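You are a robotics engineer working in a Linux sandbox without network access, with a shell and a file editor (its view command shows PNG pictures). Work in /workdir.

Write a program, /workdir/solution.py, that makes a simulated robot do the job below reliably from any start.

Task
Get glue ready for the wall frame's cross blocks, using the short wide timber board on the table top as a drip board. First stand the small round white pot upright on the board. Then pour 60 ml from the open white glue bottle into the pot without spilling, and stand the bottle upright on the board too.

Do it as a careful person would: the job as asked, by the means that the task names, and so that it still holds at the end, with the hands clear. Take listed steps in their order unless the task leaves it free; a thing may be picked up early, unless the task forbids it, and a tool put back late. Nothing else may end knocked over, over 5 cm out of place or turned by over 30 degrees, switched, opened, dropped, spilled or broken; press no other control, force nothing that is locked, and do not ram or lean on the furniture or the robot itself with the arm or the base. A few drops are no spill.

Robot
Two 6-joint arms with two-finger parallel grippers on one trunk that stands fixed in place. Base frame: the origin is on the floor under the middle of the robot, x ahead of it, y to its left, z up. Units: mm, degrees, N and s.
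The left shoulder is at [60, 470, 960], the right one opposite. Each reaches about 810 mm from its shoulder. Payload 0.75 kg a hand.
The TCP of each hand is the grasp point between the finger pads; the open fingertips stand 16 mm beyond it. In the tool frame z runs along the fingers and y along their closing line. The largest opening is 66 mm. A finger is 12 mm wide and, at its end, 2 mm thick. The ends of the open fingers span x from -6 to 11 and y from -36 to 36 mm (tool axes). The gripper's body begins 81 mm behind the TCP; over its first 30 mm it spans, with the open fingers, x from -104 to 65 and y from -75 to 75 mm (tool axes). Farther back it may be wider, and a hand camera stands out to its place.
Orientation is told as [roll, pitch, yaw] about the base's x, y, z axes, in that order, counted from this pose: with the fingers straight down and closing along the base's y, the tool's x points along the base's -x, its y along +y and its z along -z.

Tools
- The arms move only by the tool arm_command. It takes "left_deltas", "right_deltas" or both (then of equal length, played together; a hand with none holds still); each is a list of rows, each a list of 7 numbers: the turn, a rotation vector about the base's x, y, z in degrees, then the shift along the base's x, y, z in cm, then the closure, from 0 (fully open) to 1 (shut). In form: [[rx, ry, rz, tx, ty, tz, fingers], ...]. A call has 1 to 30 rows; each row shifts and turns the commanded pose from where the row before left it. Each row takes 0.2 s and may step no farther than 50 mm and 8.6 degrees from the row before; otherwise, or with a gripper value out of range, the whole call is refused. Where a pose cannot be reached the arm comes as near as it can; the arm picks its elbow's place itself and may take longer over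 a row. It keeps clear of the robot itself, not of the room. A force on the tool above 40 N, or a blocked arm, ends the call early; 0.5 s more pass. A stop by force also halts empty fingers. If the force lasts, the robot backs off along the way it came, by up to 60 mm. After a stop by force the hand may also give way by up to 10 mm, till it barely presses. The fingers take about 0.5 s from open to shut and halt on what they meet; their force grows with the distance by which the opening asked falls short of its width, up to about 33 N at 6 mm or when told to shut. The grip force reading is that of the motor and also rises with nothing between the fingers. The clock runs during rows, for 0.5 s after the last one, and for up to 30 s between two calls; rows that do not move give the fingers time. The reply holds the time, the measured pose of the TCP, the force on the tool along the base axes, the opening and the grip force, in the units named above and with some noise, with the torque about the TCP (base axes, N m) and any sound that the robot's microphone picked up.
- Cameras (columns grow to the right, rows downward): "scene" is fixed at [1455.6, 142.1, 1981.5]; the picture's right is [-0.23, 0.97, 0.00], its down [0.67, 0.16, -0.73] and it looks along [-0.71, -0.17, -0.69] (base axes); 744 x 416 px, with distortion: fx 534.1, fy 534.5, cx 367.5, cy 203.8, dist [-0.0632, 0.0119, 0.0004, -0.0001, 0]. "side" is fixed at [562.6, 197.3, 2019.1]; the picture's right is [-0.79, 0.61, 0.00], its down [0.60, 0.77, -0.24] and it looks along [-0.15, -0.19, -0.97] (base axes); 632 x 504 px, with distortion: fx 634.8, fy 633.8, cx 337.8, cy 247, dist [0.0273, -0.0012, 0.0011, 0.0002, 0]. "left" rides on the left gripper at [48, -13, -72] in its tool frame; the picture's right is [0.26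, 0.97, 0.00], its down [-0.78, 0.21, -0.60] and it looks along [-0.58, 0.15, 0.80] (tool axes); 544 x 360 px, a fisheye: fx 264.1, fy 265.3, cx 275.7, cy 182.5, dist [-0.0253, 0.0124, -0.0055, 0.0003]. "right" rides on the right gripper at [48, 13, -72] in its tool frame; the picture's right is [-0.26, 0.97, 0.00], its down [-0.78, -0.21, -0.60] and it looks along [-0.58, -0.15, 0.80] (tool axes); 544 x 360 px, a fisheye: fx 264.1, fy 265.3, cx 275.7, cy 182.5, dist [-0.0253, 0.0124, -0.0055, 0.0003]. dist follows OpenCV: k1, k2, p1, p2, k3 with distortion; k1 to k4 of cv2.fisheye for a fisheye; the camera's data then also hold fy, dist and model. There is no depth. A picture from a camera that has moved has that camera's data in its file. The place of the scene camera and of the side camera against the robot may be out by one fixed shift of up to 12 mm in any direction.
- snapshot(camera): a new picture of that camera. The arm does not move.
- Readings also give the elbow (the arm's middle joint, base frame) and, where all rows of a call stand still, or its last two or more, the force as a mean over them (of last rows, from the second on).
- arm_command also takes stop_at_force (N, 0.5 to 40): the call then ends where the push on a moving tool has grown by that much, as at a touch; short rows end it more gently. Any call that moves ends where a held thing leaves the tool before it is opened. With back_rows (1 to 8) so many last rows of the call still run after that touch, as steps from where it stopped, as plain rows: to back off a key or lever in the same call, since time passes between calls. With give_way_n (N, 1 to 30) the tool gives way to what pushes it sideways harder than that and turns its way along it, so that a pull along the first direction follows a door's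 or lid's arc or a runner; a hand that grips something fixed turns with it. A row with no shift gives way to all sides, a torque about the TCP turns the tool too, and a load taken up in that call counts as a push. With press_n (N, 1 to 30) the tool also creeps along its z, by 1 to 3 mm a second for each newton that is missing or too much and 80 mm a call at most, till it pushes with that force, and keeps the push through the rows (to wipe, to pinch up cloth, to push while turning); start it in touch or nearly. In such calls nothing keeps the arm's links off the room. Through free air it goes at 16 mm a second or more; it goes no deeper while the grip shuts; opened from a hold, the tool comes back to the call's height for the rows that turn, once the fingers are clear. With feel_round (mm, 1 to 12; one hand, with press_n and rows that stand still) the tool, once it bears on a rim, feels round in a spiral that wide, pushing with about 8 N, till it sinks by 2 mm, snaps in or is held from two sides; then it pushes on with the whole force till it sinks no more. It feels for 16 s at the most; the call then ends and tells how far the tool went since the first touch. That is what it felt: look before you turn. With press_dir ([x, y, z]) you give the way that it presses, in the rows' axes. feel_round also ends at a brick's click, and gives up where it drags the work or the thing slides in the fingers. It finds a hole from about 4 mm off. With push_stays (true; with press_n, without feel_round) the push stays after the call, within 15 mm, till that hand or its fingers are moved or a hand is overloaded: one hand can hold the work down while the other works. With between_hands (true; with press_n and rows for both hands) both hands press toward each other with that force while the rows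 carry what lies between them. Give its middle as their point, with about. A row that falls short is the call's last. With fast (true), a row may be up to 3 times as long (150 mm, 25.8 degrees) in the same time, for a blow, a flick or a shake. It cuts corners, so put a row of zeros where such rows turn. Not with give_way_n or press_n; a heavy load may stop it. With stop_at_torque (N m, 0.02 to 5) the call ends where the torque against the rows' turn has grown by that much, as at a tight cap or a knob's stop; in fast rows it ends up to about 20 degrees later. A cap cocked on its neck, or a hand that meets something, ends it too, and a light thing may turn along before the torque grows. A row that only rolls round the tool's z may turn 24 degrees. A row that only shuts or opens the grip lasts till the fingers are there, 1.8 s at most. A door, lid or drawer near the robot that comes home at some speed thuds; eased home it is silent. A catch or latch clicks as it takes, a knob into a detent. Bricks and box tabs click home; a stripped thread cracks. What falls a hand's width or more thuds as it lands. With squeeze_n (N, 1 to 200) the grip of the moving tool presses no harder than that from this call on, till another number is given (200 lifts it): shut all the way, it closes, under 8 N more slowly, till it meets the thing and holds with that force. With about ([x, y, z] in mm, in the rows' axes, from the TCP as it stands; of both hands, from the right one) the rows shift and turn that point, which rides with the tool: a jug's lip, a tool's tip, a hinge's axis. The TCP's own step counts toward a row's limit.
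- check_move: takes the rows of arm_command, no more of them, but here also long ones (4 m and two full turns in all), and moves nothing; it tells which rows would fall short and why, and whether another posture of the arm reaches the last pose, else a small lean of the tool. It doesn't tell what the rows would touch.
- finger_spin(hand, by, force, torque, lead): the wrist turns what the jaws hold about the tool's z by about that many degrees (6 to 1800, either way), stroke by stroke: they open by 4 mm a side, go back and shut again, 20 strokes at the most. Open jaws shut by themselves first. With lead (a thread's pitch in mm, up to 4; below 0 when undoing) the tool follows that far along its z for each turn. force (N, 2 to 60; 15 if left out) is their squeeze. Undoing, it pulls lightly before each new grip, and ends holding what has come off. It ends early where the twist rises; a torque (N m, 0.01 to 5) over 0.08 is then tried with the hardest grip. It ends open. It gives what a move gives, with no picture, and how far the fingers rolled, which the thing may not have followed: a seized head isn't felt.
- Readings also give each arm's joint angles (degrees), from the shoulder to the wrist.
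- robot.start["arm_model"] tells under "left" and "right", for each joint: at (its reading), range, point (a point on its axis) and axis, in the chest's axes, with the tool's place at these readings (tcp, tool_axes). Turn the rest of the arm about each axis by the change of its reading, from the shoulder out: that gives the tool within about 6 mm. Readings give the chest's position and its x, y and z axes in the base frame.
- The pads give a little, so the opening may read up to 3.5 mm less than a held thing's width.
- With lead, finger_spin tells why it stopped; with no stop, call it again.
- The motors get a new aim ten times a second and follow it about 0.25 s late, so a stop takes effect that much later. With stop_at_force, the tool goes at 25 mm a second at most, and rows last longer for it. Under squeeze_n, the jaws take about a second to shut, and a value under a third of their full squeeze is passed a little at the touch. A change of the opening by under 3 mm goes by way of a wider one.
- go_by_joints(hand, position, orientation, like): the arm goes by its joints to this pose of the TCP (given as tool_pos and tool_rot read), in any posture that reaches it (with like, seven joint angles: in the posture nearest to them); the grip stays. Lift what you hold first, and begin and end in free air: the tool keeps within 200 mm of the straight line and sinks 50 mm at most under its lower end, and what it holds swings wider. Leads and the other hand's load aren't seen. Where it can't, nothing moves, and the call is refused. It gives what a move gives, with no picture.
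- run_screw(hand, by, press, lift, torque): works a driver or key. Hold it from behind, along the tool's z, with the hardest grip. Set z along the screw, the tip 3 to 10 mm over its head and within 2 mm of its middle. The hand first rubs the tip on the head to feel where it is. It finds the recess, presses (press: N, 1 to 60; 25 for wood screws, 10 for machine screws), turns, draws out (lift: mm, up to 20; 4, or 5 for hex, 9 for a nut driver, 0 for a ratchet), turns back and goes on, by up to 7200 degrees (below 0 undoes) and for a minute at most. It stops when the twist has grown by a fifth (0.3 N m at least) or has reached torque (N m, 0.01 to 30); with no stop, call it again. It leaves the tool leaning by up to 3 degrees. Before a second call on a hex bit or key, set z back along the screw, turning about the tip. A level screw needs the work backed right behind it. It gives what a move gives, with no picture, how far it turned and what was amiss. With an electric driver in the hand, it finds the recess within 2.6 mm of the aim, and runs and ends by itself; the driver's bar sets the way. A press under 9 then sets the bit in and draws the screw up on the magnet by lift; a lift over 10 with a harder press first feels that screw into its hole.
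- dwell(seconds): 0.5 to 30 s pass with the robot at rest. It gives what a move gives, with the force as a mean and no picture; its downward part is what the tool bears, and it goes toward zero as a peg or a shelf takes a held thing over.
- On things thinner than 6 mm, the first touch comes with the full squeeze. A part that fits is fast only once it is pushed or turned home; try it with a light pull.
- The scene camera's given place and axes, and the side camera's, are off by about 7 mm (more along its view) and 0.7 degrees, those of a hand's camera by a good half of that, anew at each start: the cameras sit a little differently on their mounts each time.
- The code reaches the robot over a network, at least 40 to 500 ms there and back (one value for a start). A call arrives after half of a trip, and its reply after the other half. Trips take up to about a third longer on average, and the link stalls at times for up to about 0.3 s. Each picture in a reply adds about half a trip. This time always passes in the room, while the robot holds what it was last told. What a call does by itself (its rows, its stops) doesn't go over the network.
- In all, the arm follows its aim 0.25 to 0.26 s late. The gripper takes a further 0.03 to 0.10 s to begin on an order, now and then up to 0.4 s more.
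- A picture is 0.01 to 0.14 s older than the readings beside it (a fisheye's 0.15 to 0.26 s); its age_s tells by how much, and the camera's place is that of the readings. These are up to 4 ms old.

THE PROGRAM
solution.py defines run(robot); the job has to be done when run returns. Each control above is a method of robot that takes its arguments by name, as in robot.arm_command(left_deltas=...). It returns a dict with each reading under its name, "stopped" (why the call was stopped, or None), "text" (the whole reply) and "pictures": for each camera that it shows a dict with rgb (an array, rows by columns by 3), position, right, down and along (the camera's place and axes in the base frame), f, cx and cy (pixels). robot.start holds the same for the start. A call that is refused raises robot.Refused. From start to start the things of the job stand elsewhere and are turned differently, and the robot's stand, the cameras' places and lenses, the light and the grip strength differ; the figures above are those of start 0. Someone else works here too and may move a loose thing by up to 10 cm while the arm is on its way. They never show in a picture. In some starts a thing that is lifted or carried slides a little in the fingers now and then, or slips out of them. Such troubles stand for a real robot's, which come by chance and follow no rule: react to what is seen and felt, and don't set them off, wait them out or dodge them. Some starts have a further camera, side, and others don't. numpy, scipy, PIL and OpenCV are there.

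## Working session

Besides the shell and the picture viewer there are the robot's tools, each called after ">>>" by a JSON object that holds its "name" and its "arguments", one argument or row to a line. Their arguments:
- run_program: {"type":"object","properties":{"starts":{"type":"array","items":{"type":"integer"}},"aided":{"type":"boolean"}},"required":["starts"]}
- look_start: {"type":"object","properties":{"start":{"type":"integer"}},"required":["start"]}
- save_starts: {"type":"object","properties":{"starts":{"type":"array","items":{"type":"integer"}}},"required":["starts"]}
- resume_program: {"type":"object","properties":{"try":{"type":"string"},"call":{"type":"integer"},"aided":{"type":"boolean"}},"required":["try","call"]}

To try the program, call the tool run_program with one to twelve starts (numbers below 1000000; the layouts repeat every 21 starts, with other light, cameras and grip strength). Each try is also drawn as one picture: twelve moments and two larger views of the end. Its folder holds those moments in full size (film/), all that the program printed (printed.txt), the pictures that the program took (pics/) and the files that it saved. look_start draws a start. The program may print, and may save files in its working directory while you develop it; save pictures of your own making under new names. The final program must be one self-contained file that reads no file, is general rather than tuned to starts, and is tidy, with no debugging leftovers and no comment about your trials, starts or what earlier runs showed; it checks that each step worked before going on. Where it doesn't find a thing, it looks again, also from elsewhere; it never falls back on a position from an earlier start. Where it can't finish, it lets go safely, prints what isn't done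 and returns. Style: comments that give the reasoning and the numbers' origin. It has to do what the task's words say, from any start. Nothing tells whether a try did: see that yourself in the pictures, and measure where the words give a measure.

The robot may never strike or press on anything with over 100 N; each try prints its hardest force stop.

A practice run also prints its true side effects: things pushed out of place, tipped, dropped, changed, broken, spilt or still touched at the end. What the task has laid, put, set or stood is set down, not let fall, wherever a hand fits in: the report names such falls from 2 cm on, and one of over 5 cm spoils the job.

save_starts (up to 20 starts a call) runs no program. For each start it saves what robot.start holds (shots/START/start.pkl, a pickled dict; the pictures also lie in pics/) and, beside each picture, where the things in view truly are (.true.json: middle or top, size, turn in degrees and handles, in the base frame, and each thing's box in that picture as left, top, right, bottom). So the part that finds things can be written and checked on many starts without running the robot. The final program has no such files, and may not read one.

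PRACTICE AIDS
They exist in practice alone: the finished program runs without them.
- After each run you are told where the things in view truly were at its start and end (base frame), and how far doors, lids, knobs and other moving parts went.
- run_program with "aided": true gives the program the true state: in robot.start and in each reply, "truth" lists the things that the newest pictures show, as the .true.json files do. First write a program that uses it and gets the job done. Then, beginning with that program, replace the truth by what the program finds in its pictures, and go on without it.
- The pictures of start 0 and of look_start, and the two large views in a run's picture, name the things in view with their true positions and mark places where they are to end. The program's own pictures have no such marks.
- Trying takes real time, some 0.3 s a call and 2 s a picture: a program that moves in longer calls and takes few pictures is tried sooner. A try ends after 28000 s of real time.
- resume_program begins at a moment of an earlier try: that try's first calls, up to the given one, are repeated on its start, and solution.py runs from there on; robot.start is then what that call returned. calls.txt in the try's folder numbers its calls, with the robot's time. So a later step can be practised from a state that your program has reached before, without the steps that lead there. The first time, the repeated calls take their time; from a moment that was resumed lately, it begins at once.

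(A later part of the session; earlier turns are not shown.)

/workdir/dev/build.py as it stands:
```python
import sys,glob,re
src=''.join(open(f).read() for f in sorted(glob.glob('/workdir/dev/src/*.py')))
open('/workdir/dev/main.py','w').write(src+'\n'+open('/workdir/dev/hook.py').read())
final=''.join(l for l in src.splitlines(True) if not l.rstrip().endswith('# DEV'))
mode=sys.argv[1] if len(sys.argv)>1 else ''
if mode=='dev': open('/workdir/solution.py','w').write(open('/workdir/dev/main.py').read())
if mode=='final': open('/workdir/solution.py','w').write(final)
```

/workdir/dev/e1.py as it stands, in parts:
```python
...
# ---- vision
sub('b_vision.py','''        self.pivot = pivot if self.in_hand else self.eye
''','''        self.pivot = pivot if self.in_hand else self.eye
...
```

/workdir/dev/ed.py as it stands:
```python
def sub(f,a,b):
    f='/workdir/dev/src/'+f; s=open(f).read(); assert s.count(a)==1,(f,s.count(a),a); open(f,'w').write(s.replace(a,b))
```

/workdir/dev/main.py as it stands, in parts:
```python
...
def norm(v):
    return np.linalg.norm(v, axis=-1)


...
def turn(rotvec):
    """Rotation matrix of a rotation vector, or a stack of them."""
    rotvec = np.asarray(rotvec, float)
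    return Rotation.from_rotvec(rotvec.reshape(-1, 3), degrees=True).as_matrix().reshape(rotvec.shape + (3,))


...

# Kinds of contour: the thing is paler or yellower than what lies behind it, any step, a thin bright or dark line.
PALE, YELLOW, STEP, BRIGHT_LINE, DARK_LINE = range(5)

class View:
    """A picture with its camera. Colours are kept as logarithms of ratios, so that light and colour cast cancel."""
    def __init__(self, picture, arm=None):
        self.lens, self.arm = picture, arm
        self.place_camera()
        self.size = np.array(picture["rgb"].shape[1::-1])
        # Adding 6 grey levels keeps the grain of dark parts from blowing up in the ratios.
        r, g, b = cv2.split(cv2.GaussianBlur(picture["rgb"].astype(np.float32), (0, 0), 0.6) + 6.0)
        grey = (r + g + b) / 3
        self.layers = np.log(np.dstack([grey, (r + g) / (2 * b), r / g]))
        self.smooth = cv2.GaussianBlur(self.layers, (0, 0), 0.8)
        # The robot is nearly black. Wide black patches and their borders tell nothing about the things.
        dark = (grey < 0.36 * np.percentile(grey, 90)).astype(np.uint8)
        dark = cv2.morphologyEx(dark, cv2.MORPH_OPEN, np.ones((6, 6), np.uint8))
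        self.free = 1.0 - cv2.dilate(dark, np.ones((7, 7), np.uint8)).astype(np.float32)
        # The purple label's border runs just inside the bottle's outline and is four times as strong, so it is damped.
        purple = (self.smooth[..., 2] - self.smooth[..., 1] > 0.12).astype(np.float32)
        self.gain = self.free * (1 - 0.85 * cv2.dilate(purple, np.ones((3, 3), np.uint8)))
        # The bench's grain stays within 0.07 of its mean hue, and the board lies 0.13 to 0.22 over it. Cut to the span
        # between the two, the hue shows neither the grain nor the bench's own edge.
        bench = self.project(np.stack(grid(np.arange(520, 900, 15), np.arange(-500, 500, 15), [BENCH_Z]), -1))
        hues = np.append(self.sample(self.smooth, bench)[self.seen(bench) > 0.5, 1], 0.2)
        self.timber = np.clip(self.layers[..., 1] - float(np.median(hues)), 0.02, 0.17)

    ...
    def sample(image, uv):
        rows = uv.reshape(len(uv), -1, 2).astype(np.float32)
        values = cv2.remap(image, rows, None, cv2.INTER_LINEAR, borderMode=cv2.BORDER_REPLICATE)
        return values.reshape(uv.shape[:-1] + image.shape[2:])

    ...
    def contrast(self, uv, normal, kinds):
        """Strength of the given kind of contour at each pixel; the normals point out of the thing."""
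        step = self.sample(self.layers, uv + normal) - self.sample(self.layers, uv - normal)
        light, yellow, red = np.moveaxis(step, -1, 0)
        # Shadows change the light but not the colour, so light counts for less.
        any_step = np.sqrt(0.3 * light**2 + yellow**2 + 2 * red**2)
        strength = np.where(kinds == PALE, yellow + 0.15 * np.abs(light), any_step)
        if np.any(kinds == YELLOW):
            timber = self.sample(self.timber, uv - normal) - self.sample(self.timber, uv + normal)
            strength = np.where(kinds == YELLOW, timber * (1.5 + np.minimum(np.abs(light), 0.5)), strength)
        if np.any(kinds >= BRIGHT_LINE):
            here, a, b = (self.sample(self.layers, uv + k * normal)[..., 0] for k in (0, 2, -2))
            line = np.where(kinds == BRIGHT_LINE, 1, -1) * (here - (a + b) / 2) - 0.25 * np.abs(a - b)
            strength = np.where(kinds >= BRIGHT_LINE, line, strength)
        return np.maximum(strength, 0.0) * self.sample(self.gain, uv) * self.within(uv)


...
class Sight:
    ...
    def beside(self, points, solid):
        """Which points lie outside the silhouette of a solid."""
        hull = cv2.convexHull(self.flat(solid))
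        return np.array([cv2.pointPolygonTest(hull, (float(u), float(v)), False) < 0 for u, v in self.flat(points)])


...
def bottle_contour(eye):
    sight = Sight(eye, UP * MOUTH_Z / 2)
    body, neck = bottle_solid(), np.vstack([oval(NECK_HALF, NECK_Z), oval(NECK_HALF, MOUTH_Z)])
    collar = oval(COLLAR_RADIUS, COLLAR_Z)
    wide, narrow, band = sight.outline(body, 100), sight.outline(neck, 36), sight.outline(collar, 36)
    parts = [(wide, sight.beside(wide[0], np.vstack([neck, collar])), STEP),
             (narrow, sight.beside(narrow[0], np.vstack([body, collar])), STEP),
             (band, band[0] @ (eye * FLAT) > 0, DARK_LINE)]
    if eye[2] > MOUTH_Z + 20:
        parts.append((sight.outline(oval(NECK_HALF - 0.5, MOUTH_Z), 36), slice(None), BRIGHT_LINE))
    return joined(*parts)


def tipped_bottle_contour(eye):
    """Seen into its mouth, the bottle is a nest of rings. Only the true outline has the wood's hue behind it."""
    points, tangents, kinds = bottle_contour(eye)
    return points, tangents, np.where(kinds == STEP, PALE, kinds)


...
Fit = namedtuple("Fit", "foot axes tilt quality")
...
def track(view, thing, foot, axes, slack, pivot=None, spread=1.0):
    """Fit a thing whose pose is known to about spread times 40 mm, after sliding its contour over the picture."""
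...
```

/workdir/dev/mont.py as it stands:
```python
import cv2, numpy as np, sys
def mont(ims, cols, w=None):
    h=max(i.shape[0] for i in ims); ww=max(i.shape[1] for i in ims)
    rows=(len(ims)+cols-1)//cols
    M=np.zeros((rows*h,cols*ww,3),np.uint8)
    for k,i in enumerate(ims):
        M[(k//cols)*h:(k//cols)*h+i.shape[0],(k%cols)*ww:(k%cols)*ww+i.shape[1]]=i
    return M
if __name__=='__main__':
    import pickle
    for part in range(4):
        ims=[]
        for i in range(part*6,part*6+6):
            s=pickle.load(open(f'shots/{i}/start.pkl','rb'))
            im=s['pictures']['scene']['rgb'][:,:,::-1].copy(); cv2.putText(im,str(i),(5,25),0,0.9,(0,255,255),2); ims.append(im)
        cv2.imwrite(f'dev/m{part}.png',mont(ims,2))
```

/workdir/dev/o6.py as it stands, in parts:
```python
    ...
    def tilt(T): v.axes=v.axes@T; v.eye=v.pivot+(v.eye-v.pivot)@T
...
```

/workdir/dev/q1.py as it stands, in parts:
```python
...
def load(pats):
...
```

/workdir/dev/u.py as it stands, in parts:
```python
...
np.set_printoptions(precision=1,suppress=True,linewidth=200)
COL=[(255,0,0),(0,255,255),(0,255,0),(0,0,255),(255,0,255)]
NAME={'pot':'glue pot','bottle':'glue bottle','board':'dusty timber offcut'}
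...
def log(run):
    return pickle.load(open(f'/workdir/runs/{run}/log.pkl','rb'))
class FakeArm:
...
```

```bash
cd /workdir/dev && cp -r src src_bak9 && cp main.py main_v9.py && python3 - <<'E'
from ed import sub
sub('b_vision.py','''# Kinds of contour: the thing is paler or yellower than what lies behind it, any step, a thin bright or dark line.
PALE, YELLOW, STEP, BRIGHT_LINE, DARK_LINE = range(5)''','''# Kinds of contour: the thing is paler or yellower than what lies behind it, any step, any step but the label's border,
# a thin bright or dark line.
PALE, YELLOW, STEP, BARE_STEP, BRIGHT_LINE, DARK_LINE = range(6)''')
sub('b_vision.py','''        purple = (self.smooth[..., 2] - self.smooth[..., 1] > 0.12).astype(np.float32)
        self.gain = self.free * (1 - 0.85 * cv2.dilate(purple, np.ones((3, 3), np.uint8)))''','''        self.label = (self.smooth[..., 2] - self.smooth[..., 1] > 0.12).astype(np.float32)
        self.gain = self.free * (1 - 0.85 * cv2.dilate(self.label, np.ones((3, 3), np.uint8)))''')
sub('b_vision.py','''        if np.any(kinds == YELLOW):''','''        if np.any(kinds == BARE_STEP):
            strength = strength * (1 - (kinds == BARE_STEP) * self.sample(self.label, uv - 3 * normal))
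        if np.any(kinds == YELLOW):''')
sub('b_vision.py','''    parts = [(wide, sight.beside(wide[0], np.vstack([neck, collar])), STEP),
''','''    low = wide[0][:, 2] < 10        # the label ends about 20 mm over the foot
    parts = [(wide, low, BARE_STEP), (wide, ~low & sight.beside(wide[0], np.vstack([neck, collar])), STEP),
''')
sub('b_vision.py','''np.where(kinds == STEP, PALE, kinds)''','''np.where((kinds == STEP) | (kinds == BARE_STEP), PALE, kinds)''')
E
python3 build.py; sed -i 's/COL=\[(255,0,0),(0,255,255),(0,255,0),(0,0,255),(255,0,255)\]/COL=[(255,0,0),(0,255,255),(0,255,0),(255,255,0),(0,0,255),(255,0,255)]/' u.py
cat > lab2.py <<'E'
from u import *
import main_v9 as O, os, sys
part=int(sys.argv[1]); rng=np.random.default_rng(part); out=[]
runs=[r for r in sorted(os.listdir('../runs')) if r>='045' and os.path.exists(f'../runs/{r}/log.pkl')][part::2]
for run in runs:
    L=log(run)
    for e in L['trace']:
        if e[0]=='fit' and e[3]=='bottle' and e[2].startswith('held'):
            s=L['shots'][e[1]]; t=s['truth'].get('glue bottle')
            if not t or t['tilt']>30: continue
            F=M.Fit(*e[7]); pv=e[8]; foot=pv+F.tilt@(F.foot-pv); ax=F.tilt@F.axes
            pic=dict(s['pic']); pic['rgb']=cv2.imdecode(pic['rgb'],1)
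            vs=[]
            for m in (O,M):
                v=m.View(pic,FakeArm(np.array(s['r'][s['cam']+'_tool_pos']))); v.pivot,v.eye,v.axes=e[4:7]; vs.append(v)
            for k in range(5):
                d=rng.normal(0,9,3)*(k>0); T=M.turn(rng.normal(0,3,3)*(k>0))
                r=[]
                for m,v in zip((O,M),vs):
                    f=m.track(v,m.BOTTLE,pv+d+T@(foot-pv),T@ax,(12,12,10,5,5,8),pv+d)
                    r+=[f.quality,*(pv+d+f.tilt@(f.foot-pv-d)-foot)]
                out.append((run,e[1],k,F.quality,*r))
pickle.dump(out,open(f'lab2_{part}.pkl','wb'))
E
(time python3 lab2.py 0) 2>&1 | tail -4 & python3 lab2.py 1; wait
python3 - <<'E'
import pickle,numpy as np
np.set_printoptions(precision=2,suppress=True,linewidth=200)
o=pickle.load(open('lab2_0.pkl','rb'))+pickle.load(open('lab2_1.pkl','rb'))
A=np.array([r[3:] for r in o]); eo=np.linalg.norm(A[:,2:5],axis=1); en=np.linalg.norm(A[:,6:9],axis=1)
print(len(A),'q old/new',A[:,1].mean(),A[:,5].mean(),'err med',np.median(eo),np.median(en),'>15',(eo>15).sum(),(en>15).sum())
for r,a,b in zip(o,eo,en):
    if max(a,b)>15 or r[0].endswith('238') and r[1]==81: print(r[:3],np.array(r[3:]))
E
```

```text
real	2m18.592s
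user	2m17.352s
sys	0m0.854s
565 q old/new 0.32053124169290065 0.3202048618133209 err med 2.694993637144381 2.6949936371259424 >15 238 239
('045_start200', 51, 0) [  0.43   0.17 -33.79   8.55  24.89   0.17 -33.79   8.55  24.89]
('045_start200', 51, 1) [  0.43   0.14 -14.04  13.18  21.15   0.14 -14.04  13.18  21.15]
('045_start200', 51, 2) [  0.43   0.18 -36.     3.16  22.02   0.18 -36.     3.16  22.02]
('045_start200', 51, 3) [  0.43   0.17 -30.45  23.1   26.24   0.17 -30.45  23.1   26.24]
('045_start200', 51, 4) [  0.43   0.17 -35.02   5.05  22.33   0.17 -35.02   5.05  22.33]
('045_start202', 48, 0) [  0.4    0.2  -22.79  10.66  73.24   0.2  -22.79  10.66  73.24]
('045_start202', 48, 1) [  0.4    0.16 -14.61  22.32  68.04   0.16 -14.61  22.32  68.04]
('045_start202', 48, 2) [  0.4    0.19  -9.84   1.65  85.21   0.2  -15.45  10.96  84.66]
('045_start202', 48, 3) [  0.4    0.19 -14.65  29.12  69.16   0.19 -15.06  28.3   69.5 ]
('045_start202', 48, 4) [  0.4    0.17 -15.68  23.62  70.91   0.17 -15.68  23.62  70.91]
('045_start206', 59, 0) [  0.39   0.11 -58.91   7.83  -1.89   0.11 -57.54  12.48   1.79]
('045_start206', 59, 1) [  0.39   0.11 -34.4   19.66   1.74   0.11 -34.4   19.66   1.74]
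('045_start206', 59, 2) [  0.39   0.1  -31.02  17.49  -0.38   0.1  -31.02  17.49  -0.38]
('045_start206', 59, 3) [  0.39   0.12 -55.03   9.22   1.74   0.1  -39.16   8.76   2.03]
('045_start206', 59, 4) [  0.39   0.12 -57.7   -2.73   5.14   0.12 -57.7   -2.73   5.14]
('045_start206', 61, 4) [ 0.51  0.24 16.43 -2.14 -0.53  0.24 16.43 -2.14 -0.53]
('045_start208', 67, 0) [  0.5    0.17 -34.71   7.3   18.93   0.17 -34.71   7.3   18.93]
('045_start208', 67, 1) [  0.5    0.14 -29.96  16.46  17.64   0.14 -29.96  16.46  17.64]
('045_start208', 67, 2) [  0.5    0.16 -35.16  11.28  14.51   0.16 -35.16  11.28  14.51]
('045_start208', 67, 3) [  0.5    0.16 -41.16  10.55  12.41   0.16 -41.16  10.55  12.41]
('045_start208', 67, 4) [  0.5    0.17 -30.79  13.4   18.36   0.17 -30.79  13.4   18.36]
('045_start210', 57, 0) [ 0.44  0.18 -8.77  7.28 14.43  0.16 -9.2   7.08 43.2 ]
('045_start210', 57, 1) [ 0.44  0.17 -6.75 -4.67 46.66  0.17 -7.41 -3.86 46.31]
('045_start210', 57, 2) [ 0.44  0.17 -8.11  3.02 19.    0.17 -8.11  3.02 19.  ]
('045_start210', 57, 3) [ 0.44  0.2  -8.44 21.28 13.54  0.2  -8.44 20.72 13.64]
('045_start210', 57, 4) [  0.44   0.16 -10.1    7.1   20.81   0.16 -12.1    8.83  26.54]
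('046_start212', 64, 0) [ 0.4   0.13  9.99  4.8  28.58  0.13  9.99  4.8  28.58]
('046_start212', 64, 1) [  0.4    0.13 -53.73   1.63  39.93   0.13 -53.68   2.37  39.81]
('046_start212', 64, 2) [ 0.4   0.12 17.74 15.76 27.59  0.14 12.02  9.98 22.72]
('046_start212', 64, 3) [ 0.4   0.14  4.57  0.79 25.36  0.14  5.07  1.03 24.78]
('046_start212', 64, 4) [ 0.4   0.14  9.56 18.21 24.86  0.14  9.56 18.21 24.86]
('046_start214', 70, 0) [ 0.39  0.2   3.18  3.59 34.35  0.2   6.24  3.66 34.04]
('046_start214', 70, 1) [  0.39   0.18 -18.63  -2.92  47.94   0.18 -18.63  -2.92  47.94]
('046_start214', 70, 2) [  0.39   0.25 -14.2  -13.44  37.1    0.25 -14.2  -13.44  37.1 ]
('046_start214', 70, 3) [  0.39   0.22 -27.3    9.28  39.58   0.22 -27.3    9.28  39.58]
('046_start214', 70, 4) [  0.39   0.21 -26.13   4.38  36.47   0.2  -25.77   3.18  36.94]
('046_start216', 52, 0) [ 0.37  0.2  20.14  6.23 54.39  0.2  20.14  6.23 54.39]
('046_start216', 52, 1) [ 0.37  0.23  1.46  9.69 55.86  0.23  1.46  9.69 55.86]
('046_start216', 52, 2) [ 0.37  0.12 12.75 18.75 36.65  0.12 12.75 18.75 36.65]
('046_start216', 52, 3) [ 0.37  0.2   4.9  16.32 52.84  0.2   4.9  16.32 52.84]
('046_start216', 52, 4) [ 0.37  0.24 -1.23 10.78 56.87  0.24 -1.23 10.78 56.87]
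('046_start218', 56, 0) [  0.46   0.08 -16.48   6.29  28.38   0.08 -18.05   4.07  21.27]
('046_start218', 56, 1) [  0.46   0.09 -16.16  16.74  25.71   0.09 -16.16  16.74  25.71]
('046_start218', 56, 2) [  0.46   0.08 -11.89   0.4   27.43   0.08 -11.89   0.4   27.43]
('046_start218', 56, 3) [  0.46   0.1  -31.39  27.49  45.18   0.1  -31.39  27.49  45.18]
('046_start218', 56, 4) [  0.46   0.09 -17.64 -15.69  31.92   0.09 -17.64 -15.69  31.92]
('046_start220', 58, 0) [ 0.38  0.2  -8.98  6.13 13.33  0.19 -9.4   5.28 13.33]
('046_start220', 58, 1) [  0.38   0.2  -12.87   6.16   9.46   0.2  -12.87   6.16   9.46]
('046_start220', 58, 2) [  0.38   0.19 -10.56   3.74  14.85   0.19 -10.56   3.74  14.85]
('046_start220', 58, 3) [  0.38   0.2  -11.83   6.1   11.88   0.2  -11.83   6.1   11.88]
('046_start220', 58, 4) [  0.38   0.19 -11.41 -10.05  18.9    0.19 -11.41 -10.05  18.9 ]
('046_start220', 62, 1) [ 0.39  0.39 14.9  32.94 -2.99  0.39  1.99  3.5  -5.22]
('046_start222', 65, 0) [  0.51   0.08 -25.23   4.65  12.87   0.08 -25.23   4.65  12.87]
('046_start222', 65, 1) [  0.51   0.08 -35.78   3.43  43.03   0.08 -36.56   3.63  42.94]
('046_start222', 65, 2) [  0.51   0.08 -23.29  -2.84  24.82   0.08 -27.79  -3.29  12.94]
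('046_start222', 65, 3) [  0.51   0.08 -21.52   1.65  16.19   0.08 -21.31   1.91  16.19]
('046_start222', 65, 4) [  0.51   0.07 -23.55   9.56  22.27   0.07 -23.55   9.56  22.27]
('047_start224', 56, 0) [  0.44   0.18 -16.25  39.7   52.95   0.17 -16.33  38.78  52.99]
('047_start224', 56, 1) [  0.44   0.23 -20.34  18.36  65.44   0.23 -20.34  18.36  65.44]
('047_start224', 56, 2) [  0.44   0.19 -18.12  38.84  54.42   0.19 -22.15  28.57  62.66]
('047_start224', 56, 3) [  0.44   0.15 -11.15  34.56  48.47   0.17 -13.84  29.94  51.94]
('047_start224', 56, 4) [  0.44   0.24 -34.68  20.32  66.16   0.24 -34.68  20.32  66.16]
('047_start226', 64, 0) [  0.47   0.14 -20.21   0.39   0.77   0.14 -20.21   0.39   0.77]
('047_start226', 64, 1) [  0.47   0.14 -20.9   -7.46   3.69   0.14 -20.9   -7.46   3.69]
('047_start226', 64, 2) [  0.47   0.15 -24.99  19.8   71.8    0.15 -24.17  19.01  71.95]
('047_start226', 64, 3) [  0.47   0.14 -21.44  -7.8    2.23   0.14 -21.44  -7.8    2.23]
('047_start226', 64, 4) [  0.47   0.14 -21.71   6.3   -3.38   0.14 -21.71   6.3   -3.38]
('047_start228', 57, 0) [ 0.4   0.2   4.53  7.36 45.24  0.2   4.53  7.36 45.24]
('047_start228', 57, 1) [  0.4    0.2  -27.04  58.22  47.99   0.2  -27.04  58.22  47.99]
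('047_start228', 57, 2) [  0.4    0.18 -21.27  53.88  48.19   0.18 -21.27  53.88  48.19]
('047_start228', 57, 3) [  0.4    0.19 -22.42  51.83  50.08   0.19 -22.53  51.53  50.11]
('047_start228', 57, 4) [ 0.4   0.22 -1.99 -2.8  48.13  0.21 -1.88 -2.79 48.04]
('047_start230', 60, 0) [  0.42   0.17 -25.63   6.89  25.06   0.17 -31.42   9.45  31.72]
('047_start230', 60, 1) [  0.42   0.22 -23.92 -12.41  50.41   0.21 -24.1  -11.22  49.48]
('047_start230', 60, 2) [  0.42   0.18 -23.34 -12.63  39.19   0.17 -26.82  -7.07  54.8 ]
('047_start230', 60, 3) [  0.42   0.18  -2.16  11.98  22.68   0.18 -24.22   4.39  28.37]
('047_start230', 60, 4) [  0.42   0.23 -60.09   7.06  32.71   0.23 -60.09   7.06  32.71]
('047_start232', 60, 0) [  0.42   0.22 -28.91  12.97  17.53   0.22 -28.91  12.97  17.53]
('047_start232', 60, 1) [  0.42   0.2  -15.89  15.46  18.31   0.21 -23.73  17.65  17.29]
('047_start232', 60, 2) [  0.42   0.21 -32.73  24.33  25.03   0.21 -14.8   17.03  14.97]
('047_start232', 60, 3) [  0.42   0.22 -13.35  21.91  17.6    0.22 -13.35  21.91  17.6 ]
('047_start232', 60, 4) [  0.42   0.23  -9.45  16.98  19.17   0.22 -16.    11.61  16.87]
('047_start234', 54, 0) [  0.43   0.18 -20.8   12.71  18.52   0.2  -31.28   2.52 -11.2 ]
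('047_start234', 54, 1) [  0.43   0.2  -28.56   8.77 -15.12   0.2  -28.56   8.77 -15.12]
('047_start234', 54, 2) [  0.43   0.19 -22.45   9.63  18.84   0.19 -33.12  10.83  20.01]
('047_start234', 54, 3) [  0.43   0.18 -21.43  12.64  18.2    0.2  -26.56   3.92 -13.32]
('047_start234', 54, 4) [  0.43   0.19 -25.93   5.75  -8.96   0.19 -34.2    7.04  -8.63]
('048_start236', 58, 0) [  0.44   0.2  -44.19   7.84   1.9    0.2  -44.19   7.84   1.9 ]
('048_start236', 58, 1) [  0.44   0.21 -43.18  16.98   1.53   0.21 -43.18  16.98   1.53]
('048_start236', 58, 2) [  0.44   0.17 -40.4   -2.8   -0.39   0.17 -40.4   -2.8   -0.39]
('048_start236', 58, 3) [  0.44   0.21 -46.84  10.26  -0.8    0.21 -46.84  10.26  -0.8 ]
('048_start236', 58, 4) [  0.44   0.17 -46.6   -5.49   2.97   0.17 -46.6   -5.49   2.97]
('048_start238', 79, 0) [ 0.4   0.19  4.17 10.15 57.35  0.18  9.07 26.96 35.59]
('048_start238', 79, 1) [ 0.4   0.15  3.3  24.89 30.79  0.15  3.3  24.89 30.79]
('048_start238', 79, 2) [ 0.4   0.15 -6.1  -0.69 36.63  0.16 -4.26 -0.2  37.17]
('048_start238', 79, 3) [ 0.4   0.17 10.33 28.26 42.54  0.19 -2.1  32.34 53.57]
('048_start238', 79, 4) [ 0.4   0.15  9.4  32.21 30.89  0.15  9.42 32.49 30.6 ]
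('048_start238', 81, 0) [  0.38   0.39   2.06   2.81  -2.12   0.38 -17.05 -28.7   -0.45]
('048_start238', 81, 1) [ 0.38  0.39  3.28  4.97 -4.85  0.34  2.9   4.67 -4.72]
('048_start238', 81, 2) [  0.38   0.39   3.97   5.06  -4.21   0.22  -3.77  -4.62 -27.97]
('048_start238', 81, 3) [  0.38   0.39   2.49   3.42  -3.54   0.37 -16.5  -28.34  -1.61]
('048_start238', 81, 4) [  0.38   0.39   2.61   3.51  -2.95   0.37 -16.77 -28.16  -1.27]
('048_start238', 85, 3) [ 0.38  0.4  20.15 32.57 -3.44  0.38  0.95  1.74 -2.61]
('048_start240', 60, 0) [  0.36   0.2  -31.95   8.3   17.75   0.2  -31.95   8.3   17.75]
('048_start240', 60, 1) [  0.36   0.22 -35.27   5.16  15.34   0.22 -35.61   5.21  15.48]
('048_start240', 60, 2) [ 0.36  0.2  -3.61  5.83 21.86  0.2  -3.56  5.3  22.09]
('048_start240', 60, 3) [  0.36   0.21 -22.1   18.42  15.04   0.19  -1.73  10.95  20.02]
('048_start240', 60, 4) [  0.36   0.22 -22.74  -1.05  24.11   0.22 -22.74  -1.05  24.11]
('048_start242', 56, 0) [  0.49   0.15 -16.54   9.54  23.85   0.15 -17.16  10.09  23.66]
('048_start242', 56, 1) [  0.49   0.12 -15.5   18.89  28.27   0.12 -15.95  18.58  27.67]
('048_start242', 56, 2) [  0.49   0.14 -11.32   8.88  35.06   0.13 -10.62  10.27  34.93]
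('048_start242', 56, 3) [  0.49   0.17 -16.54  14.4   18.43   0.17 -17.38  12.61  18.23]
('048_start242', 56, 4) [  0.49   0.15 -28.67  -5.21  57.77   0.15 -28.67  -5.21  57.77]
('048_start244', 58, 0) [  0.35   0.12 -10.3    9.71  29.49   0.12  -1.85   6.6   29.05]
('048_start244', 58, 1) [  0.35   0.18 -48.06  -8.61  -8.56   0.18 -47.92  -8.58  -8.43]
('048_start244', 58, 2) [  0.35   0.2  -57.85  -9.   -10.24   0.2  -57.85  -9.   -10.24]
('048_start244', 58, 3) [  0.35   0.21 -40.55  -0.34  81.33   0.2  -15.25  -0.48  73.76]
('048_start244', 58, 4) [  0.35   0.2  -46.94  24.6  -19.7    0.2  -46.94  24.6  -19.7 ]
('048_start246', 61, 0) [  0.37   0.24 -20.74  10.79  28.93   0.24 -20.74  10.79  28.93]
('048_start246', 61, 1) [  0.37   0.22 -20.53   8.82  27.92   0.22 -20.53   8.82  27.92]
('048_start246', 61, 2) [  0.37   0.24 -22.07   8.47  28.19   0.24 -22.07   8.47  28.19]
('048_start246', 61, 3) [  0.37   0.24 -55.09  24.33  65.46   0.24 -55.09  24.33  65.46]
('048_start246', 61, 4) [  0.37   0.2  -44.14  11.66  65.9    0.21 -43.58  14.69  65.06]
('045_start201', 56, 0) [  0.4    0.09 -16.14   1.11  19.45   0.09 -16.14   1.11  19.45]
('045_start201', 56, 1) [  0.4    0.09 -18.94   8.89  18.6    0.09 -18.94   8.89  18.6 ]
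('045_start201', 56, 2) [  0.4    0.09 -19.54   8.78  19.01   0.09 -19.54   8.78  19.01]
('045_start201', 56, 3) [  0.4    0.1  -18.36   7.28  31.68   0.1  -18.36   7.28  31.68]
('045_start201', 56, 4) [  0.4    0.09 -19.89  -6.04  22.06   0.09 -19.93  -6.1   22.22]
('045_start203', 54, 0) [  0.36   0.22 -27.69  11.43   8.92   0.22 -27.26  10.35   8.95]
('045_start203', 54, 1) [  0.36   0.21 -26.28  22.1    4.41   0.21 -26.28  22.1    4.41]
('045_start203', 54, 2) [  0.36   0.19 -16.08  28.74  43.51   0.19 -16.08  28.74  43.51]
('045_start203', 54, 3) [  0.36   0.19 -17.05   6.4   10.58   0.19 -17.05   6.4   10.58]
('045_start203', 54, 4) [  0.36   0.22 -25.26  18.8    6.29   0.22 -25.26  18.8    6.29]
('045_start205', 67, 0) [ 0.43  0.15 11.42  2.81 19.47  0.15 11.42  2.81 19.47]
('045_start205', 67, 1) [  0.43   0.14 -44.35   4.39 -12.26   0.14 -44.35   4.39 -12.26]
('045_start205', 67, 2) [ 0.43  0.15 11.98  4.1  18.56  0.15 11.98  4.1  18.56]
('045_start205', 67, 3) [  0.43   0.16 -45.99   0.8   -8.45   0.16 -45.99   0.8   -8.45]
('045_start205', 67, 4) [  0.43   0.16 -46.56   2.51  -6.84   0.15 -47.5   -1.82  -9.48]
('045_start207', 54, 0) [  0.38   0.18 -25.92   1.66 -30.83   0.18 -25.92   1.66 -30.83]
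('045_start207', 54, 1) [  0.38   0.18 -20.3   -0.44 -35.77   0.19 -27.51   3.75 -34.3 ]
('045_start207', 54, 2) [  0.38   0.17 -30.   -31.19 -25.94   0.17 -30.   -31.19 -25.94]
('045_start207', 54, 3) [  0.38   0.19 -26.91   5.36  83.03   0.19 -26.91   5.36  83.03]
('045_start207', 54, 4) [  0.38   0.15 -22.61  15.71 -15.21   0.15 -22.61  15.71 -15.21]
('045_start209', 58, 0) [  0.41   0.2  -23.2    8.28  24.61   0.2  -31.12   4.85  25.12]
('045_start209', 58, 1) [ 0.41  0.17  1.27 11.88  9.59  0.17  1.19 12.14  9.6 ]
('045_start209', 58, 2) [  0.41   0.2  -32.8   18.81  29.24   0.2  -32.8   18.81  29.24]
('045_start209', 58, 3) [  0.41   0.21 -33.3   10.62  19.52   0.21 -33.3   10.62  19.52]
('045_start209', 58, 4) [  0.41   0.19 -37.42   8.03  18.79   0.19 -37.42   8.03  18.79]
('045_start211', 59, 0) [  0.42   0.21 -40.09  12.4   12.71   0.21 -40.09  12.4   12.71]
('045_start211', 59, 1) [  0.42   0.17 -28.56  16.1  -31.46   0.18 -28.87  15.04 -32.22]
('045_start211', 59, 2) [  0.42   0.18 -39.67  -7.2  -17.87   0.18 -40.91   5.26  21.14]
('045_start211', 59, 3) [  0.42   0.22 -40.94  17.34   6.77   0.22 -40.94  17.34   6.77]
('045_start211', 59, 4) [  0.42   0.16 -24.55   3.78  10.78   0.18 -32.01   1.79  10.96]
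('046_start213', 75, 0) [  0.41   0.12 -11.96  11.82  17.71   0.12 -56.65  18.46  -0.2 ]
('046_start213', 75, 1) [  0.41   0.13 -23.92  11.25  20.52   0.15 -28.35   7.47  -1.07]
('046_start213', 75, 2) [  0.41   0.14 -29.28   2.52 -16.75   0.14 -29.28   2.52 -16.75]
('046_start213', 75, 3) [  0.41   0.15 -76.56  -2.66  -6.41   0.14 -70.15   1.88   4.08]
('046_start213', 75, 4) [  0.41   0.15 -66.99  24.22  -0.36   0.16 -31.09  -2.12 -26.56]
('046_start215', 54, 0) [  0.47   0.16 -35.89   6.47   9.45   0.16 -35.89   6.47   9.45]
('046_start215', 54, 1) [  0.47   0.16 -38.51   3.18  12.22   0.16 -38.51   3.18  12.22]
('046_start215', 54, 2) [  0.47   0.15 -40.76  13.86  26.73   0.15 -40.76  13.86  26.73]
('046_start215', 54, 3) [  0.47   0.16 -38.38  -9.94  11.96   0.15 -33.19  -7.4   12.52]
('046_start215', 54, 4) [  0.47   0.18 -38.78   6.35  22.89   0.18 -42.59   5.42  25.02]
('046_start217', 61, 0) [  0.43   0.24 -36.87   4.91  21.6    0.24 -36.87   4.91  21.6 ]
('046_start217', 61, 1) [  0.43   0.24 -39.48  -4.18   7.88   0.24 -39.48  -4.18   7.88]
('046_start217', 61, 2) [  0.43   0.24 -23.2    9.3    3.6    0.24 -23.2    9.3    3.6 ]
('046_start217', 61, 3) [  0.43   0.22 -36.18  12.27  18.79   0.22 -36.18  12.27  18.79]
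('046_start217', 61, 4) [  0.43   0.23 -37.7    8.47  11.89   0.23 -37.7    8.47  11.89]
('046_start219', 47, 0) [ 0.4   0.16 -8.17  7.34 34.59  0.16 -8.17  7.34 34.59]
('046_start219', 47, 1) [ 0.4   0.15  0.81 11.9  36.68  0.15  0.81 11.9  36.68]
('046_start219', 47, 2) [  0.4    0.17 -22.3    1.62  40.77   0.16  -9.75  -3.41  39.16]
('046_start219', 47, 3) [  0.4    0.15 -10.27  18.87  28.75   0.15 -10.27  18.87  28.75]
('046_start219', 47, 4) [  0.4    0.17 -17.06  21.14  29.06   0.17 -17.06  21.14  29.06]
('046_start221', 58, 0) [  0.39   0.15 -21.21   8.38  28.34   0.15 -21.21   8.38  28.34]
('046_start221', 58, 1) [  0.39   0.14 -12.57  -8.22  29.24   0.14 -12.57  -8.22  29.24]
('046_start221', 58, 2) [  0.39   0.14 -26.28   4.    28.83   0.14 -26.28   4.    28.83]
('046_start221', 58, 3) [  0.39   0.16 -44.99  -6.95  46.39   0.16 -44.99  -6.95  46.39]
('046_start221', 58, 4) [  0.39   0.16 -29.06 -23.91   6.88   0.16 -29.06 -23.91   6.88]
('046_start223', 62, 0) [  0.39   0.14 -31.47   7.5    6.45   0.14 -31.62   7.78   6.75]
('046_start223', 62, 1) [  0.39   0.14 -24.07  -0.1   -5.91   0.14 -22.79   0.41  -6.29]
('046_start223', 62, 2) [  0.39   0.14 -32.87   2.2    9.44   0.14 -32.87   2.2    9.44]
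('046_start223', 62, 3) [  0.39   0.14 -38.6   -0.95   2.09   0.13 -35.97   2.29   2.17]
('046_start223', 62, 4) [  0.39   0.12 -35.09  -7.81   8.33   0.12 -35.09  -7.81   8.33]
('047_start225', 58, 0) [  0.41   0.21 -44.57  29.99  63.78   0.24  -1.02   7.9   29.58]
('047_start225', 58, 1) [ 0.41  0.2  -6.28 13.03 35.87  0.2  -6.09 12.25 35.98]
('047_start225', 58, 2) [  0.41   0.24 -46.87  33.47  31.29   0.24 -46.87  33.47  31.29]
('047_start225', 58, 3) [  0.41   0.22 -37.31  47.61  35.45   0.28 -35.48  68.61  43.55]
('047_start225', 58, 4) [ 0.41  0.25 -1.57  7.81 27.72  0.25 -1.57  7.81 27.72]
('047_start227', 47, 0) [  0.4    0.1  -43.54  15.63  10.45   0.1  -43.54  15.63  10.45]
('047_start227', 47, 1) [  0.4    0.1  -44.78   6.66   2.39   0.1  -44.78   6.66   2.39]
('047_start227', 47, 2) [  0.4    0.1  -52.64   7.65   5.69   0.1  -52.64   7.65   5.69]
('047_start227', 47, 3) [  0.4    0.04 -14.48   4.3   11.35   0.04 -14.48   4.3   11.35]
('047_start227', 47, 4) [  0.4    0.1  -42.85  15.38  -2.13   0.09 -42.97  14.69  -2.39]
('047_start229', 63, 0) [ 0.48  0.12  0.13  7.57 27.65  0.12  0.13  7.57 27.65]
('047_start229', 63, 1) [  0.48   0.14 -13.79  23.95  33.05   0.14 -13.79  23.95  33.05]
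('047_start229', 63, 2) [ 0.48  0.13 -1.48  9.87 35.6   0.13 -1.48  9.87 35.6 ]
('047_start229', 63, 3) [  0.48   0.12 -14.64 -10.38  -5.29   0.12 -14.64 -10.38  -5.29]
('047_start229', 63, 4) [ 0.48  0.12 -3.67 10.35 32.24  0.12 -3.67 10.35 32.24]
('047_start231', 64, 0) [ 0.36  0.16  1.04  8.24 21.91  0.16  1.04  8.24 21.91]
('047_start231', 64, 1) [ 0.36  0.18  3.94  3.91 16.62  0.18  3.94  3.91 16.62]
('047_start231', 64, 3) [ 0.36  0.15 -4.14  0.49 18.58  0.15 -4.14  0.49 18.58]
('047_start231', 64, 4) [  0.36   0.16 -13.56  -8.09  40.18   0.16 -13.56  -8.09  40.18]
('047_start233', 64, 0) [  0.44   0.18 -14.08  -0.31 -13.6    0.18 -14.08  -0.31 -13.6 ]
('047_start233', 64, 1) [  0.44   0.14 -21.73   3.39  22.43   0.14 -14.97   1.17  19.25]
('047_start233', 64, 2) [  0.44   0.15 -21.63 -21.2   24.3    0.15 -21.63 -21.2   24.3 ]
('047_start233', 64, 3) [ 0.44  0.14 -7.66 -7.09 11.58  0.14 -7.59 -7.18 11.59]
('047_start233', 64, 4) [  0.44   0.14 -17.15  30.24  15.34   0.19 -13.79  26.89 -10.44]
('047_start235', 76, 0) [  0.42   0.16 -27.03   9.05  25.34   0.16 -27.03   9.05  25.34]
('047_start235', 76, 1) [  0.42   0.16 -26.81   1.79  26.96   0.16 -26.81   1.79  26.96]
('047_start235', 76, 2) [  0.42   0.13 -17.97   5.8    3.39   0.14 -24.01   7.5   13.72]
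('047_start235', 76, 3) [  0.42   0.15 -28.94  12.12  19.46   0.15 -29.96  14.06  21.86]
('047_start235', 76, 4) [  0.42   0.14 -26.08   2.49  17.88   0.14 -26.08   2.49  17.88]
('048_start237', 59, 0) [ 0.39  0.1  -0.31  8.57 19.44  0.1  -0.31  8.57 19.44]
('048_start237', 59, 1) [ 0.39  0.13  0.68 14.97 10.75  0.13  0.68 14.97 10.75]
('048_start237', 59, 2) [ 0.39  0.09 15.45 -6.04 41.2   0.09 15.45 -6.04 41.2 ]
('048_start237', 59, 3) [ 0.39  0.09  2.8   4.36 32.3   0.09  2.45  7.08 37.89]
('048_start237', 59, 4) [  0.39   0.11   1.58 -21.22  20.91   0.11   1.58 -21.22  20.91]
('048_start239', 60, 0) [  0.46   0.07 -23.96  10.92   9.01   0.07 -23.96  10.92   9.01]
('048_start239', 60, 1) [  0.46   0.07 -17.48  11.57  13.55   0.06 -13.82  12.41  14.27]
('048_start239', 60, 2) [  0.46   0.08 -30.47 -21.82  -8.45   0.08 -30.72 -21.91  -8.65]
('048_start239', 60, 3) [  0.46   0.07 -11.59   6.08  13.93   0.07 -11.59   6.08  13.93]
('048_start239', 60, 4) [  0.46   0.07 -24.61  19.31   4.24   0.07 -24.61  19.31   4.24]
('048_start241', 59, 0) [ 0.43  0.16 27.4   0.58 18.32  0.16 27.4   0.58 18.32]
('048_start241', 59, 1) [ 0.43  0.14 -7.08 24.71 12.63  0.14 -7.08 24.71 12.63]
('048_start241', 59, 2) [  0.43   0.09 -11.91  -2.25  29.16   0.09 -11.91  -2.25  29.16]
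('048_start241', 59, 3) [ 0.43  0.18 20.13  0.17 26.27  0.18 20.13  0.17 26.27]
('048_start241', 59, 4) [  0.43   0.18 -30.35  -1.38  16.72   0.18 -30.21  -1.28  16.61]
('048_start243', 64, 0) [  0.44   0.1  -17.85   3.59  20.13   0.1  -17.84   3.66  20.07]
('048_start243', 64, 1) [  0.44   0.1  -18.54   2.38  18.21   0.1  -18.54   2.38  18.21]
('048_start243', 64, 2) [  0.44   0.13 -41.7  -12.06 -10.32   0.13 -41.7  -12.06 -10.32]
('048_start243', 64, 3) [  0.44   0.11 -29.15  -2.71  20.29   0.11 -29.17  -2.79  20.25]
('048_start243', 64, 4) [  0.44   0.1  -18.16   0.83  22.64   0.1  -18.2    0.66  22.85]
('048_start245', 57, 0) [  0.37   0.17 -24.5   14.9   59.7    0.18 -23.2   26.67  61.02]
('048_start245', 57, 1) [  0.37   0.16 -10.08  24.15  59.7    0.2  -25.83   3.33  62.48]
('048_start245', 57, 2) [  0.37   0.2  -19.15  43.92  58.58   0.2  -19.15  43.92  58.58]
('048_start245', 57, 3) [  0.37   0.13 -36.5    4.19 -26.16   0.14 -37.62   3.98 -25.64]
('048_start245', 57, 4) [  0.37   0.15 -15.31  -3.95  -3.99   0.15 -15.31  -3.95  -3.99]
('048_start247', 71, 0) [  0.39   0.2  -27.72  11.53  45.38   0.21 -27.4   10.07  45.74]
('048_start247', 71, 1) [ 0.39  0.17 24.78 -1.35 16.1   0.17 24.78 -1.35 16.1 ]
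('048_start247', 71, 2) [  0.39   0.19 -19.96   9.91  48.95   0.19 -19.96   9.91  48.95]
('048_start247', 71, 3) [  0.39   0.2  -29.24  17.28  43.73   0.18 -33.06  13.04  44.6 ]
('048_start247', 71, 4) [  0.39   0.23 -49.57  21.84  42.88   0.23 -49.57  21.84  42.88]
('048_start247', 73, 1) [ 0.39  0.4   3.69 32.32  6.26  0.38  0.47 -1.79  2.09]
```

```bash
cd /workdir/dev && python3 - <<'E'
from u import *
np.set_printoptions(precision=2,suppress=True,linewidth=200)
o=pickle.load(open('lab2_0.pkl','rb'))+pickle.load(open('lab2_1.pkl','rb'))
cams={}
for run in {r[0] for r in o}: cams[run]=[s['cam'] for s in log(run)['shots']]
print('left-camera rows', sum(cams[r[0]][r[1]]!='right' for r in o))
o=[r for r in o if cams[r[0]][r[1]]=='right' and (r[0],r[1])!=('048_start238',81)]
A=np.array([r[3:] for r in o]); eo=np.linalg.norm(A[:,2:5],axis=1); en=np.linalg.norm(A[:,6:9],axis=1)
print(len(A),'q old/new',A[:,1].mean(),A[:,5].mean(),'err med',np.median(eo),np.median(en),'>12',(eo>12).sum(),(en>12).sum())
for r,a,b in zip(o,eo,en):
    if max(a,b)>12: print(r[:3],np.array(r[3:]))
E
```

```text
left-camera rows 235
325 q old/new 0.43398030783845726 0.4333880867936084 err med 0.898388354754385 0.9131414525019969 >12 4 1
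('045_start206', 61, 4) [ 0.51  0.24 16.43 -2.14 -0.53  0.24 16.43 -2.14 -0.53]
('046_start220', 62, 1) [ 0.39  0.39 14.9  32.94 -2.99  0.39  1.99  3.5  -5.22]
('048_start238', 85, 3) [ 0.38  0.4  20.15 32.57 -3.44  0.38  0.95  1.74 -2.61]
('048_start247', 73, 1) [ 0.39  0.4   3.69 32.32  6.26  0.38  0.47 -1.79  2.09]
```

```bash
cd /workdir/dev && python3 build.py dev && cat n.sh ml.sh vol.py | head -70
```

```text
#!/bin/bash
# short notes
grep -v "update pot #[0-9]* q 0.[4-7]" /workdir/runs/$1/notes.txt | grep -v "pulse\|held 0 bottle #[0-9]* q 0.[345].* yaw .* tilt \[ *-*[01]\.[0-9]* *-*[01]\.[0-9]* *\]" | awk '/ roll /{r++; if(r>3 && $0 !~ /ml [1-9]/) next} {print}' | cut -c1-${2:-170}
cd /workdir/runs; for r in $@; do [ -f $r/notes.txt ] && echo "$r: $(grep -E 'runs at| ML |pulse' $r/notes.txt | awk '/runs at/{printf "[%s ml %.0f] ",$5,$7} / ML /{printf "%.1f ",$3} /pulse/{printf "(%.1f) ",$3}')"; done
from u import *
import os,re
def load(path):
    j=json.load(open(path[:-4]+'.json')); j['rgb']=cv2.imread(path)[:,:,::-1].copy(); return j
def height(ml):
    z=np.linspace(2,45,400); lo,hi=M.pot_inside(2.),M.pot_inside(z)
    return np.interp(ml,np.pi*(z-2)*(lo*lo+lo*hi+hi*hi)/3000,z)
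def one(run,xy):
    foot=np.array([*xy,938.]); res=[]
    for path in sorted(glob.glob(f'../runs/{run}/pics/*_right.png'))[::-1][:9]:
        j=load(path); d=np.linalg.norm(np.array(j['position'])-foot)
        a=FakeArm(np.array(j['position'])+90*np.array(j['along'])); v=M.View(j,a)
        kind='close' if d<330 else 'far'
        if any(r[0]==kind for r in res): continue
        f=M.track(v,M.POT,foot,np.eye(3),(25,25,15,5,5,1),spread=1.7)
        for _ in range(2):
            a.tilt=a.tilt@f.tilt; v.place_camera(); f=M.fit(v,M.POT,f.foot,np.eye(3),(25,25,25,4,4,1))
        a.tilt=a.tilt@f.tilt; v.place_camera()
        res.append((kind,v,f,M.glue_volume(v,f.foot),os.path.basename(path)))
        if kind=='close': break
    return res
if __name__=='__main__':
    ims=[]
    for a in sys.argv[1:]:
        run,x,y=a.split(':'); res=one(run,(float(x),float(y)))
        print(run,[(k,n,round(f.quality,2),round(ml,1)) for k,v,f,ml,n in res],flush=True)
        k,v,f,ml,n=res[-1]
        uv=v.project(f.foot+M.POT.solid); lo,hi=uv.min(0)-8,uv.max(0)+8; c=(lo+hi)/2; S=380; s=S/(hi-lo).max()
        A=np.array([[s,0,S/2-s*c[0]],[0,s,S/2-s*c[1]]]); im=cv2.warpAffine(v.lens['rgb'][:,:,::-1].copy(),A,(S,S),flags=cv2.INTER_CUBIC)
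        for m,col in ((48,(255,0,0)),(60,(0,160,0)),(72,(0,0,255))):
            z=height(m); t=M.heading(M.bearing(f.foot-v.eye)+np.linspace(-70,70,11))
            for q in v.project(f.foot+t*M.pot_inside(z)+z*M.UP):
                q=A@[*q,1]; cv2.circle(im,(int(q[0]*16),int(q[1]*16)),22,col,-1,cv2.LINE_AA,4)
        cv2.putText(im,run[4:],(3,14),0,0.5,(0,0,0),1,cv2.LINE_AA); ims.append(im)
    cv2.imwrite('v.png',mont(ims,4))
```

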